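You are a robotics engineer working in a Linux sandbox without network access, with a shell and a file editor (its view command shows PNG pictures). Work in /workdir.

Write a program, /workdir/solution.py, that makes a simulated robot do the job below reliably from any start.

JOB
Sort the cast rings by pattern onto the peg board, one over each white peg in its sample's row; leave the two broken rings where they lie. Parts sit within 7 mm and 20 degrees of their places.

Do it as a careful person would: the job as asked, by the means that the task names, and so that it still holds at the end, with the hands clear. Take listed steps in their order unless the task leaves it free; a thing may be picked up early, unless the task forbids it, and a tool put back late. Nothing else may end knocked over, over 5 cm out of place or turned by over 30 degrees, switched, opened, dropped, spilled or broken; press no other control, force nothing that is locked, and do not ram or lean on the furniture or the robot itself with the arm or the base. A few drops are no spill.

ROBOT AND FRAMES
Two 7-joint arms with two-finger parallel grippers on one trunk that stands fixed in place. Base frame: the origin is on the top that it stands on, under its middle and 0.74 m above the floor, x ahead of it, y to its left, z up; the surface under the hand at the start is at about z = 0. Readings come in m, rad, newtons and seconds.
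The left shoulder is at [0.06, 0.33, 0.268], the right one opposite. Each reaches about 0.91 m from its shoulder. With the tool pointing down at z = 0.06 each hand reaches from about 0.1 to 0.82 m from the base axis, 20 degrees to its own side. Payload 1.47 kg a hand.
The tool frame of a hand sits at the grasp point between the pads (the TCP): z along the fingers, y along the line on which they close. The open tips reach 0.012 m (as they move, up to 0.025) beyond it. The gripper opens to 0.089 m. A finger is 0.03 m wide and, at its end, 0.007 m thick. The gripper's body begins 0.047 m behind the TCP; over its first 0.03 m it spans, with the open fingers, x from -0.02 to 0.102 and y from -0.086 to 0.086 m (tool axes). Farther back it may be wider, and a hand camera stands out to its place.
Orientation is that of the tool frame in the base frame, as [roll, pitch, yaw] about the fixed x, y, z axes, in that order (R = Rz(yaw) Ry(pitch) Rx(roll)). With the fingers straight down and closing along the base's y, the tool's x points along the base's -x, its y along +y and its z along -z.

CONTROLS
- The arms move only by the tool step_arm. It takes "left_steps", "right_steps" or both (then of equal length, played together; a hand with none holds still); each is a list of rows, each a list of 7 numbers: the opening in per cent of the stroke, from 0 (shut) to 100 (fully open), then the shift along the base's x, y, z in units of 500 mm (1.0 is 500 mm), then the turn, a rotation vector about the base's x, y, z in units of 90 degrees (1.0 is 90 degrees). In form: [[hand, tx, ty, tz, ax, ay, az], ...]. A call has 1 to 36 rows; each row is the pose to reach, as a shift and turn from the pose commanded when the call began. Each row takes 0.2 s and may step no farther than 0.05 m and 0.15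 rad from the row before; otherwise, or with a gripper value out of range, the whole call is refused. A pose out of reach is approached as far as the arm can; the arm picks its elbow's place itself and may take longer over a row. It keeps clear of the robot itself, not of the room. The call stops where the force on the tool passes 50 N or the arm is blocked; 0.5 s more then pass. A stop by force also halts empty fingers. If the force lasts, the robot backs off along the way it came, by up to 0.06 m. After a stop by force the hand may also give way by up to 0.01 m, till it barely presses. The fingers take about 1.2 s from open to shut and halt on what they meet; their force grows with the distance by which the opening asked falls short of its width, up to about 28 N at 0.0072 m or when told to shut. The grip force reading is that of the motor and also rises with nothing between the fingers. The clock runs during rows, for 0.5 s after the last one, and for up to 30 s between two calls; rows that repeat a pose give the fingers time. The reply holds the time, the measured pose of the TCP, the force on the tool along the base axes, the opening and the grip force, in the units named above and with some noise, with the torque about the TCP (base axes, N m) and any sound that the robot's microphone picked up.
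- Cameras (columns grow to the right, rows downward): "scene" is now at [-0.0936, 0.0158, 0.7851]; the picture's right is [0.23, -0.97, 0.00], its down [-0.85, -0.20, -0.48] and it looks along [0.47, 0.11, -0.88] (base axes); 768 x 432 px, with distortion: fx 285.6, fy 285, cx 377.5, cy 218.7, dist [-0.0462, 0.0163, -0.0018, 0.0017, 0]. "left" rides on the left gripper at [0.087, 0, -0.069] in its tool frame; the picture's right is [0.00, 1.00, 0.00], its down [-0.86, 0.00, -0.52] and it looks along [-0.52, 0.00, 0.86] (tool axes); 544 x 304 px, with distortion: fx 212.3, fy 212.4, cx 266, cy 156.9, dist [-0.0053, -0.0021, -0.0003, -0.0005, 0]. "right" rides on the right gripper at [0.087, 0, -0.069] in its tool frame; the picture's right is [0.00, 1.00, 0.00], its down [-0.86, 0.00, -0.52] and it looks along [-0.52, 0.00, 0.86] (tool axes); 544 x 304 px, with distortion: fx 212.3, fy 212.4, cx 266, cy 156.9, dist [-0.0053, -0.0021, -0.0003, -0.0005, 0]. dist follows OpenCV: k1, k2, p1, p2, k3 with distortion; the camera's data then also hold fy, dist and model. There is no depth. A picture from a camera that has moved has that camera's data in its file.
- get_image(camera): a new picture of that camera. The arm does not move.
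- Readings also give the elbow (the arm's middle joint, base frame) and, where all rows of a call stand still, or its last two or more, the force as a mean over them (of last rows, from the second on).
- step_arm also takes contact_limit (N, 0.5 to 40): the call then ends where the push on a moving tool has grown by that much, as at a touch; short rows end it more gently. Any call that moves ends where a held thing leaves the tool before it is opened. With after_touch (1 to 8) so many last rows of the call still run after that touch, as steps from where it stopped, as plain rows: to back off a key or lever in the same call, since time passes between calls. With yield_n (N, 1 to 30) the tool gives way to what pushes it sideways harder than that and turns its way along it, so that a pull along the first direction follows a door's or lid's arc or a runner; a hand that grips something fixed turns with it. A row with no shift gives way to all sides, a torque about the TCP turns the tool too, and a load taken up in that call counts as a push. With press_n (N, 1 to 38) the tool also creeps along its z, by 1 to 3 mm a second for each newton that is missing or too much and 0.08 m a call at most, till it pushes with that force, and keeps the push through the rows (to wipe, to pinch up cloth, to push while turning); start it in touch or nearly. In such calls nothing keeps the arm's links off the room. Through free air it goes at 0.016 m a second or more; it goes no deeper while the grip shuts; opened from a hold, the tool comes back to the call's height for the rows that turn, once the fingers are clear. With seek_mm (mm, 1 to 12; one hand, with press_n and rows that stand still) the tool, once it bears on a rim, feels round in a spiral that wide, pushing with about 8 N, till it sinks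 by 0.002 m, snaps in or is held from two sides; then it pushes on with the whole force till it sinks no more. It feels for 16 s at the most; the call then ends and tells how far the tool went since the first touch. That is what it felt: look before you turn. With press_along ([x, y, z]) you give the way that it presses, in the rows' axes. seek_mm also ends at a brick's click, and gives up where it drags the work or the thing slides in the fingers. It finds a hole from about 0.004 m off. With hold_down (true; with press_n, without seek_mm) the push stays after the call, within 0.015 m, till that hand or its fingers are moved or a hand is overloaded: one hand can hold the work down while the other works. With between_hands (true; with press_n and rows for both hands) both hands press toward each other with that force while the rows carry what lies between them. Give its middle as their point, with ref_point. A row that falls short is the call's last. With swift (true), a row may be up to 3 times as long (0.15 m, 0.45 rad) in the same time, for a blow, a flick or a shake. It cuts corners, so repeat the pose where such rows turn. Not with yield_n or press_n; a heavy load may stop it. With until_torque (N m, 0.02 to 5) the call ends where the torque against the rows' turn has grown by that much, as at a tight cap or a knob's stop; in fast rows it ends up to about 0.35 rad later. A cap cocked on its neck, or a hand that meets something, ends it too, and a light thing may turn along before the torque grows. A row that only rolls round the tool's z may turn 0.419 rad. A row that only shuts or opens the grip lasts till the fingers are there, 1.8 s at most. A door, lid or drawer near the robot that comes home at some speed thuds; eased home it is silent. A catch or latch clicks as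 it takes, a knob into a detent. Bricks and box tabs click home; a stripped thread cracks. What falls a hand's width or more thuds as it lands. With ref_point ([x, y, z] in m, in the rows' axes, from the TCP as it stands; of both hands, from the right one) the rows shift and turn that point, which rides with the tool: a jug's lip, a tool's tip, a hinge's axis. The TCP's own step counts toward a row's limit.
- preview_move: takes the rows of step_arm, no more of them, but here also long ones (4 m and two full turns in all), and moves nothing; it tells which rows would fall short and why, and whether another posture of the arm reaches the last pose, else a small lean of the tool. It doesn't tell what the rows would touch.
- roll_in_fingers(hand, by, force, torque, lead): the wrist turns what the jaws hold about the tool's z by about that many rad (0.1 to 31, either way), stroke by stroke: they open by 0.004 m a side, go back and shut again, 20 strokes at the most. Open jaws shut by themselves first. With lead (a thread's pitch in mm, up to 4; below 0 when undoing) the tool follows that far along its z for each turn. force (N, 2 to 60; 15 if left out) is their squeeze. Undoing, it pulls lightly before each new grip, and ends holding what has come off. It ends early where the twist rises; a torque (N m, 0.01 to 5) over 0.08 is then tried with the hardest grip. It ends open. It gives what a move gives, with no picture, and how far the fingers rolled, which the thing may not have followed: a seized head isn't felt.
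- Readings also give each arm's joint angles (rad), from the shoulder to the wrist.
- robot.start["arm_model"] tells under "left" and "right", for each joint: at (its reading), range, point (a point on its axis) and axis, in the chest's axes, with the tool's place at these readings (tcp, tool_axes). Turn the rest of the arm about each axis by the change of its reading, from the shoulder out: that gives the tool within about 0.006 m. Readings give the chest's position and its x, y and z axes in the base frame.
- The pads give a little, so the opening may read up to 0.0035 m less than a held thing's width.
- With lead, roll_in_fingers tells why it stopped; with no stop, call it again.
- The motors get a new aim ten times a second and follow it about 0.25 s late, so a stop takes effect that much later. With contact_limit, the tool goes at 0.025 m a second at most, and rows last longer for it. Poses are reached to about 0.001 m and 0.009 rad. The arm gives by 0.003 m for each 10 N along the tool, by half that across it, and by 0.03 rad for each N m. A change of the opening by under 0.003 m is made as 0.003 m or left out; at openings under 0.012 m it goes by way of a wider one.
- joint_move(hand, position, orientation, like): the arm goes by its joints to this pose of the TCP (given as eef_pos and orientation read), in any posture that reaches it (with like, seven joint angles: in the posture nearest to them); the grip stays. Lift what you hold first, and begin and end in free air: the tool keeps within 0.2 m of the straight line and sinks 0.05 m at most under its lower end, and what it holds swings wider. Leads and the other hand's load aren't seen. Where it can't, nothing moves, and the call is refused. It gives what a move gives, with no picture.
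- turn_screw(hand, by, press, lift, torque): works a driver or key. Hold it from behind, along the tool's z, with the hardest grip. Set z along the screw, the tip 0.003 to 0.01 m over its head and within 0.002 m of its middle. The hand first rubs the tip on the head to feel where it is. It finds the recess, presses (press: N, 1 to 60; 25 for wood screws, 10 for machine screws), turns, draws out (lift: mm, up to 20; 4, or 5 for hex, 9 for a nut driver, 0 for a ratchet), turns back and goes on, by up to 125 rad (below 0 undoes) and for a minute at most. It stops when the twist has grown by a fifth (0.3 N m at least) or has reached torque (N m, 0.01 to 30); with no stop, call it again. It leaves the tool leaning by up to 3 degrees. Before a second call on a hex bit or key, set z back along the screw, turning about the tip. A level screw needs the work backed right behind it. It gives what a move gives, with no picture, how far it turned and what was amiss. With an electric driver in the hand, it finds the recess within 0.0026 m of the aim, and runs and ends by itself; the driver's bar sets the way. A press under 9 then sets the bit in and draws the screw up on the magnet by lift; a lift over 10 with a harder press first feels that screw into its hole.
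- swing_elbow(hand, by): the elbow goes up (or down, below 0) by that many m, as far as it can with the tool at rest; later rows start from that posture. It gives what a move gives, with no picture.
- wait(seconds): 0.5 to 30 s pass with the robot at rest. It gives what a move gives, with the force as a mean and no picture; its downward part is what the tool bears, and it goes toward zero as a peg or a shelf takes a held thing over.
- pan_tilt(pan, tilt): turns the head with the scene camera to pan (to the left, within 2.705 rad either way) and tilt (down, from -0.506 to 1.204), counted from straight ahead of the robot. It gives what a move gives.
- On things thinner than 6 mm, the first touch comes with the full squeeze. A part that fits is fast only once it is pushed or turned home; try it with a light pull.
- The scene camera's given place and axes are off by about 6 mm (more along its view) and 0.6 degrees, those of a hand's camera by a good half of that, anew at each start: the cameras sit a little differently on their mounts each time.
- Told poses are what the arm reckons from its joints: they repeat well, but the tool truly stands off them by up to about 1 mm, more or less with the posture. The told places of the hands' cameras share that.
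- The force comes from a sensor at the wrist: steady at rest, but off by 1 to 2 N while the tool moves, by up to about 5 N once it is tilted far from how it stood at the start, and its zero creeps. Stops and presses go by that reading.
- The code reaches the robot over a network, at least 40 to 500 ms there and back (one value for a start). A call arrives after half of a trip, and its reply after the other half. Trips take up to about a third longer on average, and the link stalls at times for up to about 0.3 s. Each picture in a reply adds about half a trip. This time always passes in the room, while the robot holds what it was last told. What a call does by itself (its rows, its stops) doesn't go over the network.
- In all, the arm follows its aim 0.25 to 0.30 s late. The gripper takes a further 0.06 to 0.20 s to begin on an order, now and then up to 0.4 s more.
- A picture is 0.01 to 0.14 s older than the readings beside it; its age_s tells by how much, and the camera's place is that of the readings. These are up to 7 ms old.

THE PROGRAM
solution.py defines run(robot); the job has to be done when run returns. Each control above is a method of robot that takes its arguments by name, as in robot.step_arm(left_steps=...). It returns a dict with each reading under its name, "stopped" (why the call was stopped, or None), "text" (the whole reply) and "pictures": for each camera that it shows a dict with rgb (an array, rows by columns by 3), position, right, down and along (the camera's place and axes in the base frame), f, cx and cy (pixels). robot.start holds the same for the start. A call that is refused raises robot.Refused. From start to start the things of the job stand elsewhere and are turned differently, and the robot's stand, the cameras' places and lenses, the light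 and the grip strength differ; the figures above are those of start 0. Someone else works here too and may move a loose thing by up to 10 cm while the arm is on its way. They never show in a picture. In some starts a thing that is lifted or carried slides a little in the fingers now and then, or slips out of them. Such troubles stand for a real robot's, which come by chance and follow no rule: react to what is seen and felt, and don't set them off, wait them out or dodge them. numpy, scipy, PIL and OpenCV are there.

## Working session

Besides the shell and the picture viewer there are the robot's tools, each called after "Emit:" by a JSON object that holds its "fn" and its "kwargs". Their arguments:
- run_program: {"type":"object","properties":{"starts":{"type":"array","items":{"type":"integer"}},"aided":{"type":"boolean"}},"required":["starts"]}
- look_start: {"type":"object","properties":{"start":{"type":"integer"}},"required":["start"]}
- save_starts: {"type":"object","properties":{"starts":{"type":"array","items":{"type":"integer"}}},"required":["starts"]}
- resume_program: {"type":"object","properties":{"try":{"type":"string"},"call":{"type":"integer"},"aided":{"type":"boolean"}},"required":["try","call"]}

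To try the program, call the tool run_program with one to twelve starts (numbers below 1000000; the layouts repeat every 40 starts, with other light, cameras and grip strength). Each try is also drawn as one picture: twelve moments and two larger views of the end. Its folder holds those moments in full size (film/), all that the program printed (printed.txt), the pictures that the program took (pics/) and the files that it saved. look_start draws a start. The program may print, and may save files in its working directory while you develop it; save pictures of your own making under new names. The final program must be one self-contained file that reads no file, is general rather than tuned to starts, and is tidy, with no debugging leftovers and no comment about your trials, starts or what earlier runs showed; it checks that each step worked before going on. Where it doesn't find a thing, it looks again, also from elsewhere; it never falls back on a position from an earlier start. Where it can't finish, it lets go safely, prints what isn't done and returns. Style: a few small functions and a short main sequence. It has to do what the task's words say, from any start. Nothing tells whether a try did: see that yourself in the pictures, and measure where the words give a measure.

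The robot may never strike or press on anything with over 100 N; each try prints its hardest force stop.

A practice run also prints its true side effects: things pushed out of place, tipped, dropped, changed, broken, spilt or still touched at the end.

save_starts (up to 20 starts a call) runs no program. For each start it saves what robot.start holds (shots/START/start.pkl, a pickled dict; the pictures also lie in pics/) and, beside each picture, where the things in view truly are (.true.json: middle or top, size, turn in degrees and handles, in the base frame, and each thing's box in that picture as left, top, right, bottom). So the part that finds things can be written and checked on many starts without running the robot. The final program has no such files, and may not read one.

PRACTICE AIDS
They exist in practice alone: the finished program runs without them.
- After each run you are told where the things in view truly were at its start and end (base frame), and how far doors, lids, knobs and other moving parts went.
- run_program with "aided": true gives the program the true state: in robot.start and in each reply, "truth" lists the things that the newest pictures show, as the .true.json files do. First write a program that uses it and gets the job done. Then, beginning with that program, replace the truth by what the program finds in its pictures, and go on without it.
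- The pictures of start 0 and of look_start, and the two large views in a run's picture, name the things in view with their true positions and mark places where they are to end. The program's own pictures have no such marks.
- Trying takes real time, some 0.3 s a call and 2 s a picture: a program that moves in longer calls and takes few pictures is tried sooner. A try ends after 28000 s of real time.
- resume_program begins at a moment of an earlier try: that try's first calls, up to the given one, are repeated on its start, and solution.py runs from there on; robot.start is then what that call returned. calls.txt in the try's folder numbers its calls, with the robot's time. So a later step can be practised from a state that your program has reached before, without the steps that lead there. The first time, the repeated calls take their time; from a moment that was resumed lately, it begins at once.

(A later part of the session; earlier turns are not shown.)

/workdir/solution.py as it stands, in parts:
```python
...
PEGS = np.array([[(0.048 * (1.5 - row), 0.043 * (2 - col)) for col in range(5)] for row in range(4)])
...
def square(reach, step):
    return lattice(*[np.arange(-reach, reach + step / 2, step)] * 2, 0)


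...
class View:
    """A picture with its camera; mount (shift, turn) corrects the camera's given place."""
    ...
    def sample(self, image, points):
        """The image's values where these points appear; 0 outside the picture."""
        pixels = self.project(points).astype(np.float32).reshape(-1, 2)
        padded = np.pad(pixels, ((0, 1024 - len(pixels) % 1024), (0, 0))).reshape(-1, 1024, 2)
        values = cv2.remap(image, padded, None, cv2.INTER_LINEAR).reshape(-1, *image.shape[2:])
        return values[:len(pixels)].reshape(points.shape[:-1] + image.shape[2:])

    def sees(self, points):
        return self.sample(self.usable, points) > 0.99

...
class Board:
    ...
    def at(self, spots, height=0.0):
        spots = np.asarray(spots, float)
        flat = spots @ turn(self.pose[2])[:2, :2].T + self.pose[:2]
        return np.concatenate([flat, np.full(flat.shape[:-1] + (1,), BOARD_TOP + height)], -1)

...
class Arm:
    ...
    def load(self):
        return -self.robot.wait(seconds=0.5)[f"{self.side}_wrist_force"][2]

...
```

Emit:
{"fn": "run_program", "kwargs": {"starts": [30,31,32,33,34,35,36,37,38,39]}}

```text
start 30: the program ran to its end; ended at 1195 s after 590 calls; force stops 0; side effects: none; picture: runs/036_start30/film.png
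truly, at the start (base frame, m): cast band ring middle [0.326, 0.261, 0.003], turned 24.0 degrees; cast band ring middle [0.051, 0.205, 0.003], turned -95.0 degrees; cast band ring middle [0.133, 0.135, 0.003], turned -31.0 degrees; cast band ring middle [0.377, 0.217, 0.003], turned 10.0 degrees; cast band ring middle [0.44, 0.239, 0.003], turned -13.0 degrees; cast signet ring middle [0.195, 0.12, 0.003], turned -142.0 degrees; cast signet ring middle [0.435, -0.404, 0.003], turned 66.0 degrees; cast signet ring middle [0.186, -0.383, 0.003], turned -45.0 degrees; cast signet ring middle [0.353, -0.37, 0.003], turned -90.0 degrees; cast signet ring middle [0.304, 0.213, 0.003], turned -138.0 degrees; cast ribbed ring middle [0.158, 0.032, 0.004], turned 54.0 degrees; cast ribbed ring middle [0.369, -0.254, 0.004], turned 137.0 degrees; cast ribbed ring middle [0.422, 0.142, 0.004], turned -123.0 degrees; cast ribbed ring middle [0.242, -0.376, 0.004], turned 152.0 degrees; cast ribbed ring middle [0.373, -0.323, 0.004], turned -72.0 degrees; cast oval ring middle [0.154, -0.239, 0.006], turned -161.0 degrees
truly, at the end (base frame, m): cast band ring middle [0.402, -0.017, 0.017], turned -180.0 degrees; cast band ring middle [0.402, -0.145, 0.017], turned -178.0 degrees; cast band ring middle [0.402, -0.19, 0.017], turned 180.0 degrees; cast band ring middle [0.402, -0.06, 0.017], turned -180.0 degrees; cast band ring middle [0.402, -0.103, 0.017], turned -180.0 degrees; cast signet ring middle [0.353, -0.059, 0.017], turned 179.0 degrees; cast signet ring middle [0.352, -0.145, 0.017], turned -180.0 degrees; cast signet ring middle [0.352, -0.102, 0.017], turned 179.0 degrees; cast signet ring middle [0.354, -0.188, 0.017], turned 179.0 degrees; cast signet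 ring middle [0.352, -0.017, 0.017], turned -180.0 degrees; cast ribbed ring middle [0.305, -0.018, 0.018], turned -177.0 degrees; cast ribbed ring middle [0.306, -0.188, 0.018], turned -175.0 degrees; cast ribbed ring middle [0.306, -0.06, 0.018], turned -178.0 degrees; cast ribbed ring middle [0.305, -0.102, 0.018], turned -180.0 degrees; cast ribbed ring middle [0.305, -0.145, 0.018], turned -178.0 degrees; cast oval ring middle [0.257, -0.102, 0.02], turned -179.0 degrees
band: 5 of 5 rings on their pegs
signet: 5 of 5 rings on their pegs
ribbed: 5 of 5 rings on their pegs
oval: 5 of 5 rings on their pegs

start 31: the program ran to its end; ended at 966 s after 588 calls; force stops 0; side effects: none; picture: runs/036_start31/film.png
truly, at the start (base frame, m): cast band ring middle [0.383, 0.458, 0.003], turned 148.0 degrees; cast band ring middle [0.228, 0.355, 0.003], turned 49.0 degrees; cast band ring middle [0.409, 0.397, 0.003], turned 23.0 degrees; cast band ring middle [0.559, 0.363, 0.003], turned -52.0 degrees; cast signet ring middle [0.213, 0.175, 0.003], turned 172.0 degrees; cast signet ring middle [0.466, -0.213, 0.003], turned 94.0 degrees; cast signet ring middle [0.231, -0.108, 0.003], turned -36.0 degrees; cast signet ring middle [0.578, -0.154, 0.003], turned -86.0 degrees; cast signet ring middle [0.248, 0.281, 0.003], turned -131.0 degrees; cast ribbed ring middle [0.345, 0.285, 0.004], turned 17.0 degrees; cast ribbed ring middle [0.295, -0.128, 0.004], turned 151.0 degrees; cast ribbed ring middle [0.5, 0.293, 0.004], turned -147.0 degrees; cast ribbed ring middle [0.226, -0.23, 0.004], turned 147.0 degrees; cast ribbed ring middle [0.428, -0.105, 0.004], turned -25.0 degrees; cast oval ring middle [0.189, -0.05, 0.006], turned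 -162.0 degrees; cast oval ring middle [0.502, -0.113, 0.006], turned -179.0 degrees
truly, at the end (base frame, m): cast band ring middle [0.451, -0.039, 0.017], turned -180.0 degrees; cast band ring middle [0.451, 0.004, 0.017], turned 180.0 degrees; cast signet ring middle [0.402, 0.005, 0.017], turned 180.0 degrees; cast signet ring middle [0.402, -0.038, 0.017], turned -180.0 degrees; cast signet ring middle [0.402, 0.048, 0.017], turned -179.0 degrees; cast ribbed ring middle [0.355, 0.132, 0.018], turned -175.0 degrees; cast ribbed ring middle [0.355, -0.037, 0.018], turned -180.0 degrees; cast ribbed ring middle [0.354, 0.09, 0.018], turned -177.0 degrees; cast ribbed ring middle [0.355, 0.047, 0.018], turned 178.0 degrees; cast ribbed ring middle [0.354, 0.005, 0.018], turned -178.0 degrees; cast oval ring middle [0.306, -0.038, 0.02], turned -180.0 degrees; cast oval ring middle [0.307, 0.005, 0.02], turned 180.0 degrees; cast oval ring middle [0.307, 0.048, 0.02], turned -179.0 degrees; cast oval ring middle [0.308, 0.09, 0.02], turned 180.0 degrees; cast oval ring middle [0.306, 0.133, 0.02], turned 179.0 degrees; guide dowel middle [0.355, -0.368, 0.022], turned -90.0 degrees
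band: 5 of 5 rings on their pegs
signet: 5 of 5 rings on their pegs
ribbed: 5 of 5 rings on their pegs
oval: 5 of 5 rings on their pegs

start 32: the program ran to its end; ended at 1039 s after 577 calls; force stops 0; side effects: none; picture: runs/036_start32/film.png
truly, at the start (base frame, m): cast band ring middle [0.478, 0.379, 0.003], turned 80.0 degrees; cast band ring middle [0.17, 0.335, 0.003], turned -63.0 degrees; cast band ring middle [0.293, 0.268, 0.003], turned -56.0 degrees; cast band ring middle [0.418, 0.252, 0.003], turned 28.0 degrees; cast band ring middle [0.485, 0.276, 0.003], turned -124.0 degrees; cast signet ring middle [0.299, 0.187, 0.003], turned -130.0 degrees; cast signet ring middle [0.507, -0.36, 0.003], turned 55.0 degrees; cast signet ring middle [0.232, -0.346, 0.003], turned -1.0 degrees; cast signet ring middle [0.498, -0.3, 0.003], turned -40.0 degrees; cast signet ring middle [0.368, 0.243, 0.003], turned -151.0 degrees; cast ribbed ring middle [0.221, 0.15, 0.004], turned 23.0 degrees; cast ribbed ring middle [0.409, -0.215, 0.004], turned 131.0 degrees; cast ribbed ring middle [0.481, 0.203, 0.004], turned -132.0 degrees; cast ribbed ring middle [0.204, -0.278, 0.004], turned -142.0 degrees; cast ribbed ring middle [0.432, -0.268, 0.004], turned -49.0 degrees; cast oval ring middle [0.27, -0.235, 0.006], turned -144.0 degrees
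truly, at the end (base frame, m): cast band ring middle [0.45, -0.096, 0.017], turned -180.0 degrees; cast band ring middle [0.453, -0.139, 0.017], turned -180.0 degrees; cast band ring middle [0.451, -0.054, 0.017], turned 180.0 degrees; cast band ring middle [0.45, 0.033, 0.017], turned 180.0 degrees; cast band ring middle [0.452, -0.01, 0.017], turned 180.0 degrees; cast signet ring middle [0.403, 0.032, 0.017], turned 178.0 degrees; cast signet ring middle [0.402, -0.095, 0.017], turned -180.0 degrees; cast signet ring middle [0.402, -0.052, 0.017], turned -177.0 degrees; cast signet ring middle [0.403, -0.138, 0.017], turned 179.0 degrees; cast signet ring middle [0.403, -0.01, 0.017], turned 179.0 degrees; cast ribbed ring middle [0.356, 0.034, 0.018], turned -177.0 degrees; cast ribbed ring middle [0.355, -0.137, 0.018], turned -179.0 degrees; cast ribbed ring middle [0.356, -0.01, 0.018], turned 180.0 degrees; cast ribbed ring middle [0.355, -0.053, 0.018], turned 179.0 degrees; cast ribbed ring middle [0.354, -0.095, 0.018], turned 179.0 degrees; cast oval ring middle [0.306, -0.052, 0.02], turned 177.0 degrees
band: 5 of 5 rings on their pegs
signet: 5 of 5 rings on their pegs
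ribbed: 5 of 5 rings on their pegs
oval: 5 of 5 rings on their pegs

start 33: the program ran to its end; ended at 1059 s after 598 calls; force stops 0; side effects: none; picture: runs/036_start33/film.png
truly, at the start (base frame, m): cast band ring middle [0.375, 0.27, 0.003], turned -61.0 degrees; cast band ring middle [0.208, 0.223, 0.003], turned -147.0 degrees; cast band ring middle [0.092, 0.103, 0.003], turned -91.0 degrees; cast band ring middle [0.363, 0.205, 0.003], turned 8.0 degrees; cast band ring middle [0.438, 0.198, 0.003], turned -15.0 degrees; cast signet ring middle [0.174, 0.086, 0.003], turned -144.0 degrees; cast signet ring middle [0.491, -0.386, 0.003], turned 78.0 degrees; cast signet ring middle [0.21, -0.391, 0.003], turned -46.0 degrees; cast signet ring middle [0.442, -0.355, 0.003], turned -62.0 degrees; cast signet ring middle [0.247, 0.168, 0.003], turned -139.0 degrees; cast ribbed ring middle [0.18, 0.032, 0.004], turned 44.0 degrees; cast ribbed ring middle [0.369, -0.264, 0.004], turned 121.0 degrees; cast ribbed ring middle [0.438, 0.132, 0.004], turned -134.0 degrees; cast ribbed ring middle [0.16, -0.354, 0.004], turned -149.0 degrees; cast ribbed ring middle [0.376, -0.314, 0.004], turned -33.0 degrees; cast oval ring middle [0.157, -0.266, 0.006], turned -155.0 degrees
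truly, at the end (base frame, m): cast band ring middle [0.402, -0.145, 0.017], turned 180.0 degrees; cast band ring middle [0.403, -0.188, 0.017], turned 179.0 degrees; cast band ring middle [0.403, -0.102, 0.017], turned 179.0 degrees; cast band ring middle [0.403, -0.016, 0.017], turned -180.0 degrees; cast band ring middle [0.399, -0.059, 0.017], turned 179.0 degrees; cast signet ring middle [0.353, -0.059, 0.017], turned 176.0 degrees; cast signet ring middle [0.353, -0.188, 0.017], turned 179.0 degrees; cast signet ring middle [0.354, -0.102, 0.017], turned -178.0 degrees; cast signet ring middle [0.353, -0.145, 0.017], turned -179.0 degrees; cast signet ring middle [0.353, -0.016, 0.017], turned 179.0 degrees; cast ribbed ring middle [0.304, -0.017, 0.018], turned 179.0 degrees; cast ribbed ring middle [0.305, -0.189, 0.018], turned -176.0 degrees; cast ribbed ring middle [0.305, -0.06, 0.018], turned -180.0 degrees; cast ribbed ring middle [0.307, -0.102, 0.018], turned 177.0 degrees; cast ribbed ring middle [0.307, -0.145, 0.018], turned 178.0 degrees; cast oval ring middle [0.258, -0.103, 0.02], turned -180.0 degrees
band: 5 of 5 rings on their pegs
signet: 5 of 5 rings on their pegs
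ribbed: 5 of 5 rings on their pegs
oval: 5 of 5 rings on their pegs

start 34: the program ran to its end; ended at 1010 s after 575 calls; force stops 0; side effects: none; picture: runs/036_start34/film.png
truly, at the start (base frame, m): cast band ring middle [0.381, 0.334, 0.003], turned 122.0 degrees; cast band ring middle [0.145, 0.293, 0.003], turned 173.0 degrees; cast band ring middle [0.259, 0.262, 0.003], turned 30.0 degrees; cast band ring middle [0.389, 0.208, 0.003], turned 37.0 degrees; cast band ring middle [0.603, 0.22, 0.003], turned -66.0 degrees; cast signet ring middle [0.246, 0.163, 0.003], turned -166.0 degrees; cast signet ring middle [0.387, -0.356, 0.003], turned 78.0 degrees; cast signet ring middle [0.432, -0.392, 0.003], turned -7.0 degrees; cast signet ring middle [0.321, -0.359, 0.003], turned -89.0 degrees; cast signet ring middle [0.306, 0.194, 0.003], turned -131.0 degrees; cast ribbed ring middle [0.17, 0.071, 0.004], turned 51.0 degrees; cast ribbed ring middle [0.36, -0.257, 0.004], turned 121.0 degrees; cast ribbed ring middle [0.404, 0.143, 0.004], turned -134.0 degrees; cast ribbed ring middle [0.368, -0.404, 0.004], turned 169.0 degrees; cast ribbed ring middle [0.361, -0.304, 0.004], turned -74.0 degrees; cast oval ring middle [0.223, -0.32, 0.006], turned -135.0 degrees
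truly, at the end (base frame, m): cast band ring middle [0.402, -0.059, 0.017], turned -180.0 degrees; cast band ring middle [0.402, -0.188, 0.017], turned 179.0 degrees; cast band ring middle [0.4, -0.102, 0.017], turned 179.0 degrees; cast band ring middle [0.4, -0.015, 0.017], turned -179.0 degrees; cast band ring middle [0.401, -0.144, 0.017], turned -180.0 degrees; cast signet ring middle [0.352, -0.016, 0.017], turned -180.0 degrees; cast signet ring middle [0.352, -0.146, 0.017], turned 180.0 degrees; cast signet ring middle [0.352, -0.103, 0.017], turned -179.0 degrees; cast signet ring middle [0.353, -0.189, 0.017], turned -176.0 degrees; cast signet ring middle [0.352, -0.059, 0.017], turned 179.0 degrees; cast ribbed ring middle [0.304, -0.059, 0.018], turned 180.0 degrees; cast ribbed ring middle [0.305, -0.189, 0.018], turned -177.0 degrees; cast ribbed ring middle [0.304, -0.016, 0.018], turned -176.0 degrees; cast ribbed ring middle [0.305, -0.103, 0.018], turned -179.0 degrees; cast ribbed ring middle [0.306, -0.146, 0.018], turned 180.0 degrees; cast oval ring middle [0.258, -0.103, 0.02], turned -178.0 degrees
band: 5 of 5 rings on their pegs
signet: 5 of 5 rings on their pegs
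ribbed: 5 of 5 rings on their pegs
oval: 5 of 5 rings on their pegs

start 35: the program ran to its end; ended at 1148 s after 606 calls; force stops 0; side effects: none; picture: runs/036_start35/film.png
truly, at the start (base frame, m): cast band ring middle [0.338, 0.36, 0.003], turned 112.0 degrees; cast band ring middle [0.149, 0.261, 0.003], turned 151.0 degrees; cast band ring middle [0.372, 0.305, 0.003], turned -75.0 degrees; cast band ring middle [0.344, 0.184, 0.003], turned 26.0 degrees; cast band ring middle [0.499, 0.261, 0.003], turned -53.0 degrees; cast signet ring middle [0.291, 0.233, 0.003], turned -131.0 degrees; cast signet ring middle [0.557, -0.313, 0.003], turned 121.0 degrees; cast signet ring middle [0.361, -0.352, 0.003], turned -7.0 degrees; cast signet ring middle [0.482, -0.282, 0.003], turned -57.0 degrees; cast signet ring middle [0.232, 0.245, 0.003], turned -160.0 degrees; cast ribbed ring middle [0.232, 0.151, 0.004], turned 0.0 degrees; cast ribbed ring middle [0.409, -0.214, 0.004], turned 132.0 degrees; cast ribbed ring middle [0.498, 0.195, 0.004], turned -107.0 degrees; cast ribbed ring middle [0.154, -0.311, 0.004], turned 156.0 degrees; cast ribbed ring middle [0.411, -0.272, 0.004], turned -36.0 degrees; cast oval ring middle [0.244, -0.166, 0.006], turned -101.0 degrees
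truly, at the end (base frame, m): cast band ring middle [0.453, -0.052, 0.017], turned -180.0 degrees; cast band ring middle [0.452, -0.138, 0.017], turned -179.0 degrees; cast band ring middle [0.453, -0.009, 0.017], turned -179.0 degrees; cast band ring middle [0.453, 0.034, 0.017], turned 180.0 degrees; cast band ring middle [0.452, -0.095, 0.017], turned -179.0 degrees; cast signet ring middle [0.402, 0.034, 0.017], turned -179.0 degrees; cast signet ring middle [0.402, -0.052, 0.017], turned -179.0 degrees; cast signet ring middle [0.401, -0.138, 0.017], turned -180.0 degrees; cast signet ring middle [0.402, -0.096, 0.017], turned -179.0 degrees; cast signet ring middle [0.403, -0.009, 0.017], turned -180.0 degrees; cast ribbed ring middle [0.356, 0.034, 0.018], turned 180.0 degrees; cast ribbed ring middle [0.355, -0.138, 0.018], turned 179.0 degrees; cast ribbed ring middle [0.356, -0.009, 0.018], turned -178.0 degrees; cast ribbed ring middle [0.355, -0.052, 0.018], turned -176.0 degrees; cast ribbed ring middle [0.354, -0.095, 0.018], turned -178.0 degrees; cast oval ring middle [0.307, -0.139, 0.02], turned -179.0 degrees
band: 5 of 5 rings on their pegs
signet: 5 of 5 rings on their pegs
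ribbed: 5 of 5 rings on their pegs
oval: 5 of 5 rings on their pegs

start 36: the program ran to its end; ended at 1060 s after 576 calls; force stops 0; side effects: none; picture: runs/036_start36/film.png
truly, at the start (base frame, m): cast band ring middle [0.537, 0.277, 0.003], turned -148.0 degrees; cast band ring middle [0.262, 0.405, 0.003], turned -34.0 degrees; cast band ring middle [0.207, 0.236, 0.003], turned -68.0 degrees; cast band ring middle [0.367, 0.32, 0.003], turned 4.0 degrees; cast band ring middle [0.483, 0.25, 0.003], turned 61.0 degrees; cast signet ring middle [0.223, 0.094, 0.003], turned 174.0 degrees; cast signet ring middle [0.501, -0.337, 0.003], turned 70.0 degrees; cast signet ring middle [0.281, -0.294, 0.003], turned 2.0 degrees; cast signet ring middle [0.589, -0.246, 0.003], turned -67.0 degrees; cast signet ring middle [0.307, 0.238, 0.003], turned -173.0 degrees; cast ribbed ring middle [0.353, 0.185, 0.004], turned 42.0 degrees; cast ribbed ring middle [0.289, -0.208, 0.004], turned 157.0 degrees; cast ribbed ring middle [0.468, 0.187, 0.004], turned -133.0 degrees; cast ribbed ring middle [0.213, -0.274, 0.004], turned -169.0 degrees; cast ribbed ring middle [0.406, -0.215, 0.004], turned -56.0 degrees; cast oval ring middle [0.235, -0.213, 0.006], turned -153.0 degrees
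truly, at the end (base frame, m): cast band ring middle [0.451, -0.052, 0.017], turned -179.0 degrees; cast band ring middle [0.45, -0.095, 0.017], turned -180.0 degrees; cast band ring middle [0.451, -0.138, 0.017], turned 179.0 degrees; cast band ring middle [0.451, 0.034, 0.017], turned 180.0 degrees; cast band ring middle [0.451, -0.009, 0.017], turned 180.0 degrees; cast signet ring middle [0.403, -0.009, 0.017], turned -179.0 degrees; cast signet ring middle [0.402, -0.139, 0.017], turned -180.0 degrees; cast signet ring middle [0.404, -0.096, 0.017], turned 180.0 degrees; cast signet ring middle [0.404, -0.053, 0.017], turned 180.0 degrees; cast signet ring middle [0.402, 0.034, 0.017], turned -180.0 degrees; cast ribbed ring middle [0.355, 0.034, 0.018], turned -175.0 degrees; cast ribbed ring middle [0.354, -0.138, 0.018], turned 178.0 degrees; cast ribbed ring middle [0.355, -0.009, 0.018], turned -179.0 degrees; cast ribbed ring middle [0.355, -0.052, 0.018], turned -178.0 degrees; cast ribbed ring middle [0.356, -0.095, 0.018], turned -178.0 degrees; cast oval ring middle [0.307, -0.052, 0.02], turned -178.0 degrees
band: 5 of 5 rings on their pegs
signet: 5 of 5 rings on their pegs
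ribbed: 5 of 5 rings on their pegs
oval: 5 of 5 rings on their pegs

start 37: the program ran to its end; ended at 973 s after 575 calls; force stops 0; side effects: none; picture: runs/036_start37/film.png
truly, at the start (base frame, m): cast band ring middle [0.398, 0.323, 0.003], turned 53.0 degrees; cast band ring middle [0.182, 0.293, 0.003], turned 72.0 degrees; cast band ring middle [0.198, 0.158, 0.003], turned 66.0 degrees; cast band ring middle [0.436, 0.272, 0.003], turned 32.0 degrees; cast band ring middle [0.502, 0.285, 0.003], turned 20.0 degrees; cast signet ring middle [0.318, 0.2, 0.003], turned -116.0 degrees; cast signet ring middle [0.576, -0.239, 0.003], turned 59.0 degrees; cast signet ring middle [0.273, -0.214, 0.003], turned -25.0 degrees; cast signet ring middle [0.404, -0.335, 0.003], turned -32.0 degrees; cast signet ring middle [0.25, 0.207, 0.003], turned -118.0 degrees; cast ribbed ring middle [0.247, 0.144, 0.004], turned 9.0 degrees; cast ribbed ring middle [0.412, -0.208, 0.004], turned 135.0 degrees; cast ribbed ring middle [0.475, 0.216, 0.004], turned -130.0 degrees; cast ribbed ring middle [0.239, -0.289, 0.004], turned 172.0 degrees; cast ribbed ring middle [0.439, -0.26, 0.004], turned -11.0 degrees; cast oval ring middle [0.21, -0.189, 0.006], turned -125.0 degrees
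truly, at the end (base frame, m): cast band ring middle [0.45, 0.032, 0.017], turned 179.0 degrees; cast band ring middle [0.45, -0.139, 0.017], turned -179.0 degrees; cast band ring middle [0.452, -0.01, 0.017], turned 180.0 degrees; cast band ring middle [0.45, -0.054, 0.017], turned -180.0 degrees; cast band ring middle [0.45, -0.097, 0.017], turned 180.0 degrees; cast ribbed ring middle [0.356, 0.034, 0.018], turned -174.0 degrees; cast ribbed ring middle [0.355, -0.138, 0.018], turned -178.0 degrees; cast ribbed ring middle [0.357, -0.01, 0.018], turned -177.0 degrees; cast ribbed ring middle [0.355, -0.052, 0.018], turned 174.0 degrees; cast ribbed ring middle [0.356, -0.095, 0.018], turned -174.0 degrees; cast oval ring middle [0.307, -0.139, 0.02], turned -178.0 degrees; cast oval ring middle [0.307, -0.095, 0.02], turned 178.0 degrees; cast oval ring middle [0.308, -0.052, 0.02], turned 179.0 degrees; cast oval ring middle [0.308, -0.009, 0.02], turned -180.0 degrees; cast oval ring middle [0.308, 0.033, 0.02], turned -179.0 degrees; broken ring middle [0.366, -0.266, 0.004], turned 98.0 degrees
band: 5 of 5 rings on their pegs
signet: 5 of 5 rings on their pegs
ribbed: 5 of 5 rings on their pegs
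oval: 5 of 5 rings on their pegs

start 38: the program ran to its end; ended at 1030 s after 601 calls; force stops 0; side effects: none; picture: runs/036_start38/film.png
truly, at the start (base frame, m): cast band ring middle [0.26, 0.295, 0.003], turned -163.0 degrees; cast band ring middle [0.194, 0.265, 0.003], turned 47.0 degrees; cast band ring middle [0.158, 0.115, 0.003], turned 144.0 degrees; cast band ring middle [0.438, 0.137, 0.003], turned 3.0 degrees; cast band ring middle [0.371, 0.259, 0.003], turned -12.0 degrees; cast signet ring middle [0.232, 0.128, 0.003], turned -115.0 degrees; cast signet ring middle [0.425, -0.364, 0.003], turned 89.0 degrees; cast signet ring middle [0.303, -0.427, 0.003], turned -55.0 degrees; cast signet ring middle [0.42, -0.315, 0.003], turned -72.0 degrees; cast signet ring middle [0.216, 0.178, 0.003], turned -104.0 degrees; cast ribbed ring middle [0.304, 0.13, 0.004], turned 12.0 degrees; cast ribbed ring middle [0.246, -0.253, 0.004], turned 154.0 degrees; cast ribbed ring middle [0.495, 0.113, 0.004], turned -100.0 degrees; cast ribbed ring middle [0.2, -0.375, 0.004], turned -173.0 degrees; cast ribbed ring middle [0.247, -0.305, 0.004], turned -20.0 degrees; cast oval ring middle [0.181, -0.274, 0.006], turned -153.0 degrees
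truly, at the end (base frame, m): cast band ring middle [0.402, -0.189, 0.017], turned -178.0 degrees; cast band ring middle [0.401, -0.059, 0.017], turned -180.0 degrees; cast band ring middle [0.401, -0.104, 0.017], turned 180.0 degrees; cast signet ring middle [0.354, -0.017, 0.017], turned -180.0 degrees; cast signet ring middle [0.354, -0.102, 0.017], turned -179.0 degrees; cast signet ring middle [0.354, -0.188, 0.017], turned 179.0 degrees; cast signet ring middle [0.354, -0.146, 0.017], turned -178.0 degrees; cast signet ring middle [0.353, -0.059, 0.017], turned 179.0 degrees; cast ribbed ring middle [0.304, -0.017, 0.018], turned -178.0 degrees; cast ribbed ring middle [0.305, -0.188, 0.018], turned -179.0 degrees; cast ribbed ring middle [0.306, -0.06, 0.018], turned -178.0 degrees; cast ribbed ring middle [0.305, -0.103, 0.018], turned 177.0 degrees; cast ribbed ring middle [0.307, -0.145, 0.018], turned 179.0 degrees; cast oval ring middle [0.257, -0.103, 0.02], turned 175.0 degrees; cast oval ring middle [0.257, -0.145, 0.02], turned 179.0 degrees; cast oval ring middle [0.257, -0.189, 0.02], turned 176.0 degrees
band: 5 of 5 rings on their pegs
signet: 5 of 5 rings on their pegs
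ribbed: 5 of 5 rings on their pegs
oval: 5 of 5 rings on their pegs

start 39: the program ran to its end; ended at 1296 s after 677 calls; force stops 0; side effects: none; picture: runs/036_start39/film.png
truly, at the start (base frame, m): cast band ring middle [0.333, 0.311, 0.003], turned -13.0 degrees; cast band ring middle [0.055, 0.215, 0.003], turned 132.0 degrees; cast band ring middle [0.164, 0.266, 0.003], turned 104.0 degrees; cast band ring middle [0.363, 0.241, 0.003], turned 29.0 degrees; cast band ring middle [0.46, 0.271, 0.003], turned -27.0 degrees; cast signet ring middle [0.083, 0.165, 0.003], turned -126.0 degrees; cast signet ring middle [0.429, -0.352, 0.003], turned 119.0 degrees; cast signet ring middle [0.214, -0.345, 0.003], turned -8.0 degrees; cast signet ring middle [0.384, -0.316, 0.003], turned -96.0 degrees; cast signet ring middle [0.223, 0.225, 0.003], turned -131.0 degrees; cast ribbed ring middle [0.236, 0.177, 0.004], turned 22.0 degrees; cast ribbed ring middle [0.311, -0.204, 0.004], turned 129.0 degrees; cast ribbed ring middle [0.368, 0.184, 0.004], turned -109.0 degrees; cast ribbed ring middle [0.307, -0.376, 0.004], turned 160.0 degrees; cast ribbed ring middle [0.324, -0.305, 0.004], turned -60.0 degrees; cast oval ring middle [0.123, -0.228, 0.006], turned -98.0 degrees
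truly, at the end (base frame, m): cast band ring middle [0.351, -0.096, 0.017], turned -180.0 degrees; cast band ring middle [0.35, -0.139, 0.017], turned 180.0 degrees; cast band ring middle [0.35, 0.032, 0.017], turned -180.0 degrees; cast band ring middle [0.351, -0.054, 0.017], turned 180.0 degrees; cast signet ring middle [0.302, 0.033, 0.017], turned -180.0 degrees; cast signet ring middle [0.302, -0.096, 0.017], turned 179.0 degrees; cast signet ring middle [0.303, -0.053, 0.017], turned -178.0 degrees; cast signet ring middle [0.303, -0.138, 0.017], turned -180.0 degrees; cast signet ring middle [0.302, -0.01, 0.017], turned -180.0 degrees; cast ribbed ring middle [0.256, 0.033, 0.018], turned -178.0 degrees; cast ribbed ring middle [0.255, -0.138, 0.018], turned -178.0 degrees; cast ribbed ring middle [0.255, -0.01, 0.018], turned -179.0 degrees; cast ribbed ring middle [0.255, -0.096, 0.018], turned -179.0 degrees; cast ribbed ring middle [0.256, -0.053, 0.018], turned 176.0 degrees; cast oval ring middle [0.209, -0.096, 0.02], turned 178.0 degrees; cast oval ring middle [0.207, -0.053, 0.02], turned 177.0 degrees
band: 5 of 5 rings on their pegs
signet: 5 of 5 rings on their pegs
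ribbed: 5 of 5 rings on their pegs
oval: 5 of 5 rings on their pegs
```

```bash
cd /workdir; ls runs/036_start30 runs/036_start30/film; ls runs/036_start30/pics | tail -12; cat runs/036_start30/pics/$(ls runs/036_start30/pics | grep json | tail -1); tail -15 runs/036_start30/calls.txt | cut -c1-160; for s in 30 31 32 33 34 35 36 37 38 39; do wc -l runs/036_start$s/printed.txt; done
```

```text
runs/036_start30:
calls.txt
film
film.png
pics
printed.txt
solution.py

runs/036_start30/film:
00_0s.png
01_39s.png
02_90s.png
03_133s.png
04_204s.png
05_301s.png
06_375s.png
07_527s.png
08_724s.png
09_894s.png
10_1051s.png
11_1195s.png
633_right.json
633_right.png
635_right.json
635_right.png
637_right.json
637_right.png
639_right.json
639_right.png
641_right.json
641_right.png
643_right.json
643_right.png
{"position": [0.2264, -0.1033, 0.1796], "right": [-0.0019, 1.0, 0.0007], "down": [0.8566, 0.0013, 0.516], "along": [0.516, 0.0015, -0.8566], "f": 212.3, "cx": 266.0, "cy": 156.9, "fy": 212.4, "dist": [-0.0053, -0.0021, -0.0003, -0.0005, 0], "model": "radial", "age_s": 0.024}576 1173.6 s joint_move
577 1173.9 s get_image
578 1176.5 s joint_move
579 1176.8 s get_image
580 1179.5 s joint_move
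581 1179.8 s get_image
582 1181.4 s joint_move
583 1181.7 s get_image
584 1183.5 s joint_move
585 1183.8 s get_image
586 1185.7 s joint_move
587 1186.0 s get_image
588 1187.7 s joint_move
589 1188.0 s get_image
590 1195.1 s joint_move
4 runs/036_start30/printed.txt
4 runs/036_start31/printed.txt
4 runs/036_start32/printed.txt
4 runs/036_start33/printed.txt
4 runs/036_start34/printed.txt
4 runs/036_start35/printed.txt
4 runs/036_start36/printed.txt
4 runs/036_start37/printed.txt
4 runs/036_start38/printed.txt
4 runs/036_start39/printed.txt
```

```bash
cd /workdir; cat > dev/endview.py <<'EOF'
import sys, json, glob, numpy as np, cv2
sys.path.insert(0, '/workdir')
import solution as S
from PIL import Image
boards = {30:(0.33,-0.1025),31:(0.379,0.047),32:(0.379,-0.0525),33:(0.33,-0.1025),34:(0.329,-0.1025),35:(0.379,-0.052),36:(0.379,-0.052),37:(0.379,-0.0525),38:(0.33,-0.1025),39:(0.279,-0.053)}
tiles = []
for s, (x, y) in boards.items():
    b = S.Board(np.array([x, y, 0.0]))
    files = sorted(glob.glob(f'/workdir/runs/036_start{s}/pics/*.json'))
    files = [f for f in files if 'scene' not in f and 'true' not in f][-9:]
    views = []
    for f in files:
        p = json.load(open(f)); p = {k: np.array(v) if isinstance(v, list) else v for k, v in p.items()}
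        p['rgb'] = np.array(Image.open(f[:-4] + 'png').convert('RGB'))
        views.append(S.View(p))
    rows = []
    for r in range(4):
        row = []
        for c in range(5):
            mid = b.at(S.PEGS[r, c], 0.008)
            pts = (S.square(0.02, 0.0004) + mid)[::-1, ::-1]
            good = [v for v in views if v.sees(pts).all()]
            if not good:
                row.append(np.zeros(pts.shape, np.uint8)); continue
            v = min(good[::-1], key=lambda v: round(np.linalg.norm((v.place - mid)[:2]), 2))
            row.append(np.clip(v.sample(v.rgb, np.ascontiguousarray(pts)) * 1.25, 0, 255).astype(np.uint8))
        rows.append(np.hstack(row))
    t = np.ascontiguousarray(np.pad(np.vstack(rows), ((22, 4), (4, 4), (0, 0)), constant_values=255))
    cv2.putText(t, f'start {s}', (6, 17), cv2.FONT_HERSHEY_SIMPLEX, 0.6, (0, 0, 0), 2)
    tiles.append(t)
Image.fromarray(np.vstack([np.hstack(tiles[0:3]), np.hstack(tiles[3:6])])).save('/workdir/dev/end_a.png')
Image.fromarray(np.vstack([np.hstack(tiles[6:8]), np.hstack(tiles[8:10])])).save('/workdir/dev/end_b.png')
EOF
python dev/endview.py; cmp solution.py runs/036_start39/solution.py && echo same
```

```text
same
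```

View /workdir/dev/end_a.png

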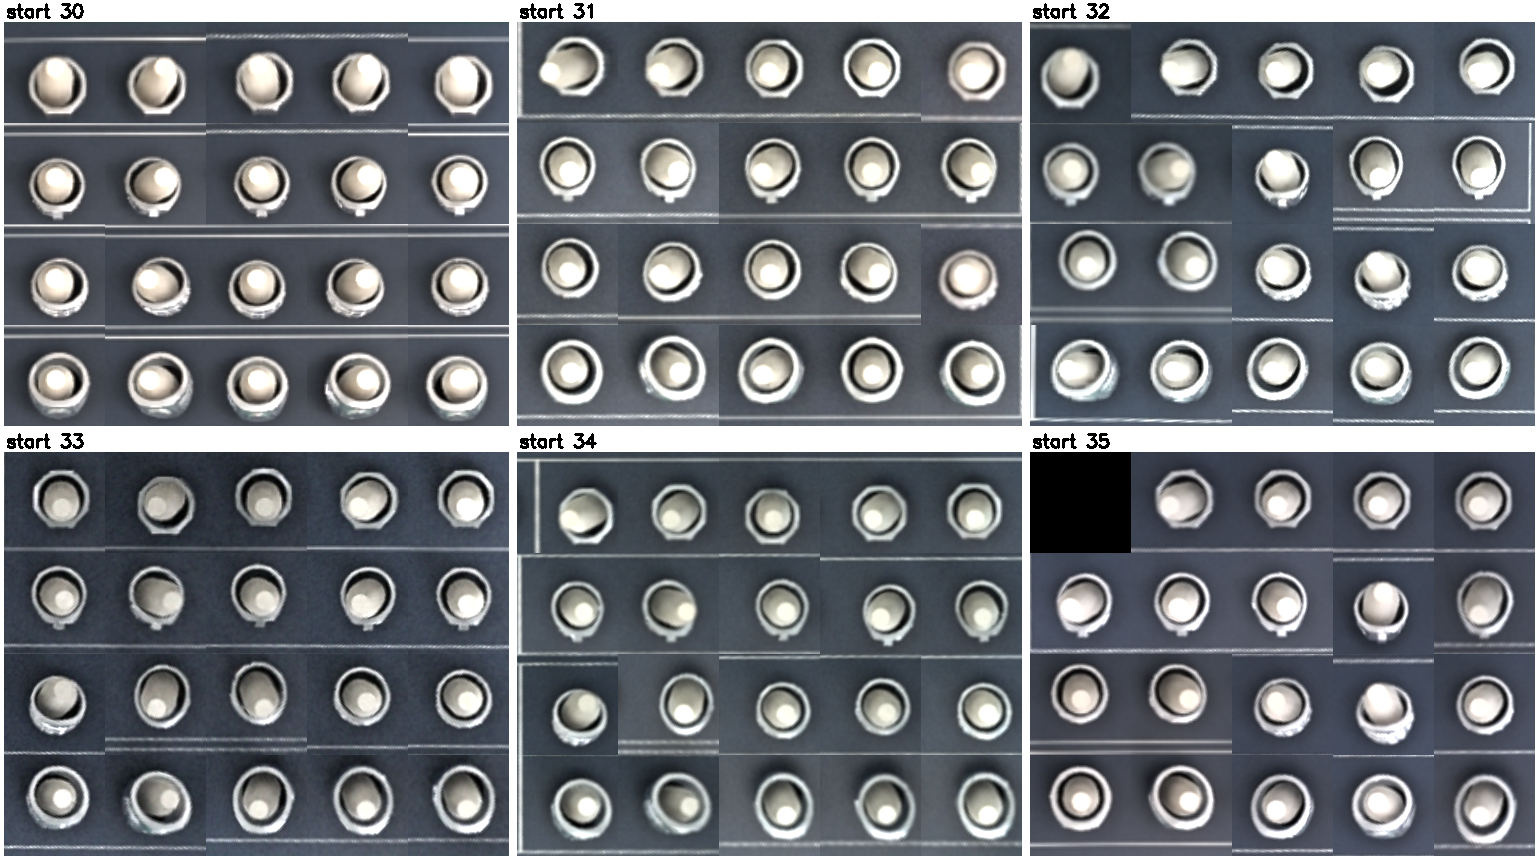

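View /workdir/dev/end_b.png

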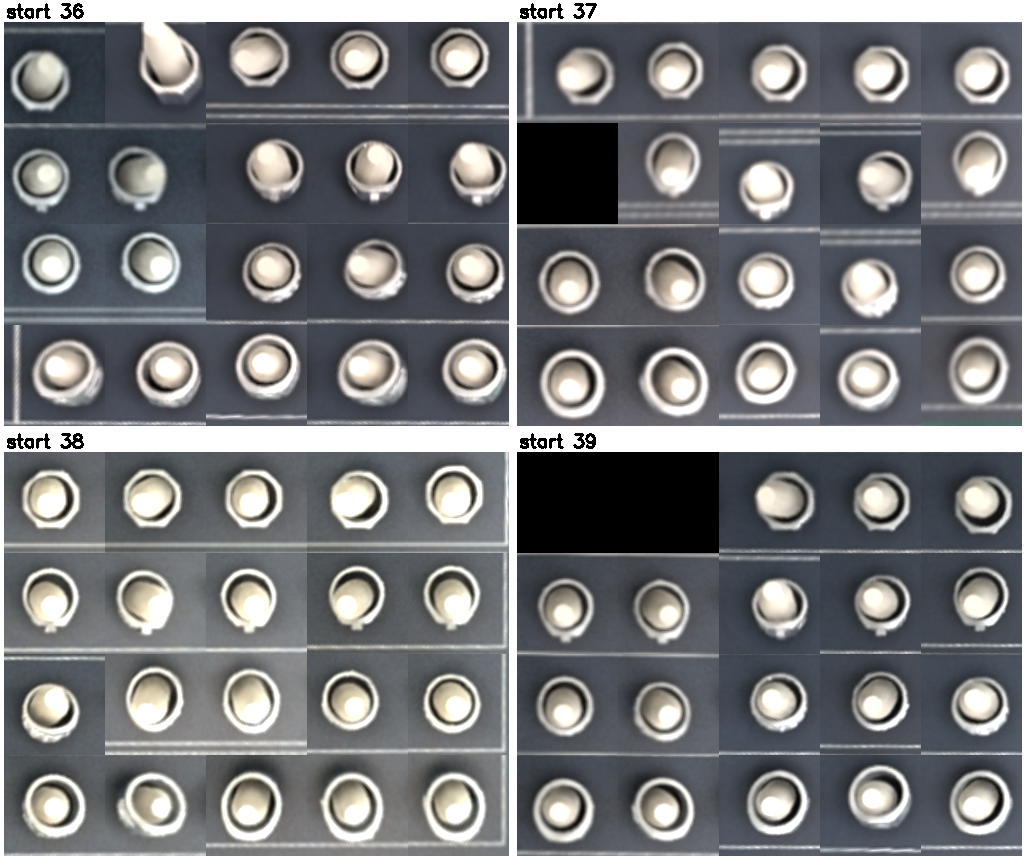

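```bash
cd /workdir; sed -i 's/\[-9:\]/[-13:]/' dev/endview.py; echo "Image.fromarray(np.hstack([tiles[5], tiles[7], tiles[9]])).save('/workdir/dev/end_c.png')" >> dev/endview.py; python dev/endview.py; rm -rf __pycache__; grep -n "#" solution.py | grep -v "^[0-9]*:# ---" | cut -c1-150
```

```text
25:# The board, in its own axes: x away from the robot, y towards the samples.
26:KINDS = ("band", "signet", "ribbed", "oval")        # its rows from far to near, as on the card
27:STRAY = "stray"                                     # a ring that has fallen so that its pattern cannot be told
35:EDGE_ON = 0.017                                     # a ring held at a smaller opening stands on its edge
36:HOVER = 0.047                                       # height of the fingertips over the top between moves
38:# The hand, in tool axes.
39:TIP = 0.025                                         # reach of the nearly shut fingers
41:WIDE, OPEN, LOOSE, SHUT = 100, 40, 33, 0            # openings in per cent
94:            self.usable[int(picture["cy"]) + 15:] = 0     # the fingers fill the lower part
157:    pose: np.ndarray                                # x, y, turn
208:MOUNT_PLAY = np.repeat([0.01, 0.015], 3)            # a mount error that weighs as much as a pixel
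245:CARD_HALF = 0.21                                    # half the width of a card; it leans at 60 degrees
313:        solid[(x > back) | (y > left + 0.012)] = True     # the side wall stands off the top's edge
341:# Each pattern from head to tail, in mm: outer radii and half widths.
354:    place: np.ndarray                               # on the surface, under its middle
355:    head: float = 0.0                               # where its wide part points
358:    fits: dict = None                               # likeness and pose for each pattern
359:    moves: int = 0                                  # how often it has been set down on the top
390:    shared = ((seen - seen.mean(2, keepdims=True)) / (seen.std(2, keepdims=True) + 1)).min(0)   # glints differ
451:# Rods (link, from, to, radius) that wrap the right arm standing upright, measured from its shoulder.
459:# Rods (from, to, radius) that wrap the half open hand, in tool axes; mirrored in y.
482:        self.mount = np.zeros(6)                    # the error of its camera's given place
483:        self.offset = np.zeros(3)                   # by how much it sees the board off the common estimate
528:            if k == 5 and self.side == "left":          # a shoulder that leans back tucks its elbow in, off the wall
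684:            margin = -0.001 if ring.place[2] else 0.001  # the hand's spheres are wider than its fingers
702:    stances = (0, -0.2), (-0.3, -0.2), (-0.3, -0.5), (0.3, -0.2), (0.5, -0.15)      # lean, and tangent from the fingers
979:    if bare > 0.85 or lean <= 0 and score < 0.55:       # a lowered camera sees the ring nearly edge-on
1147:    astray = 0                                          # mishaps since the place was last in order
```

View /workdir/dev/end_c.png

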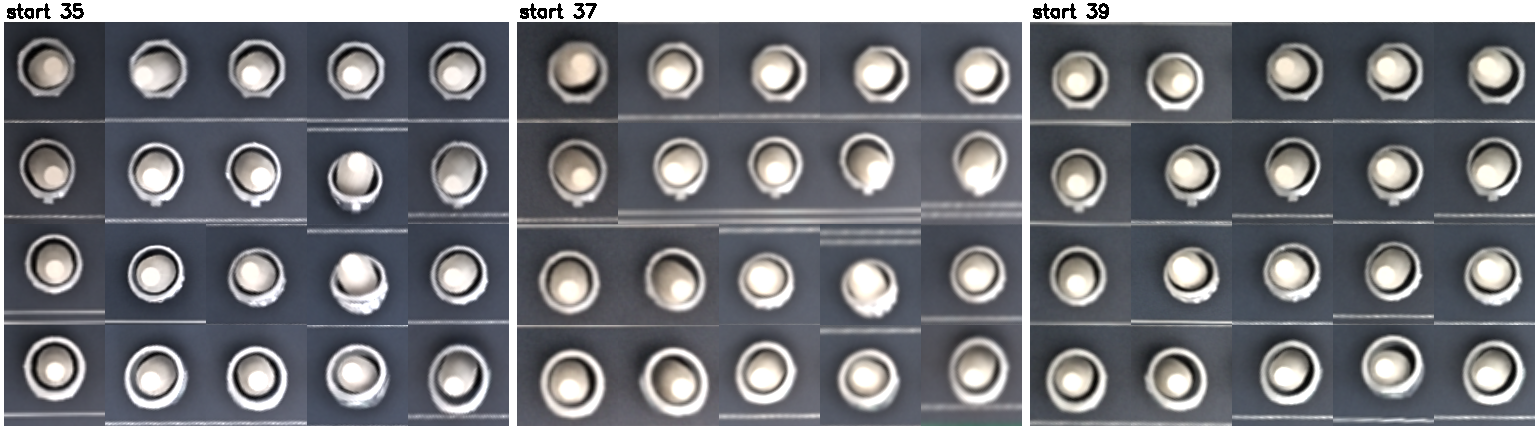

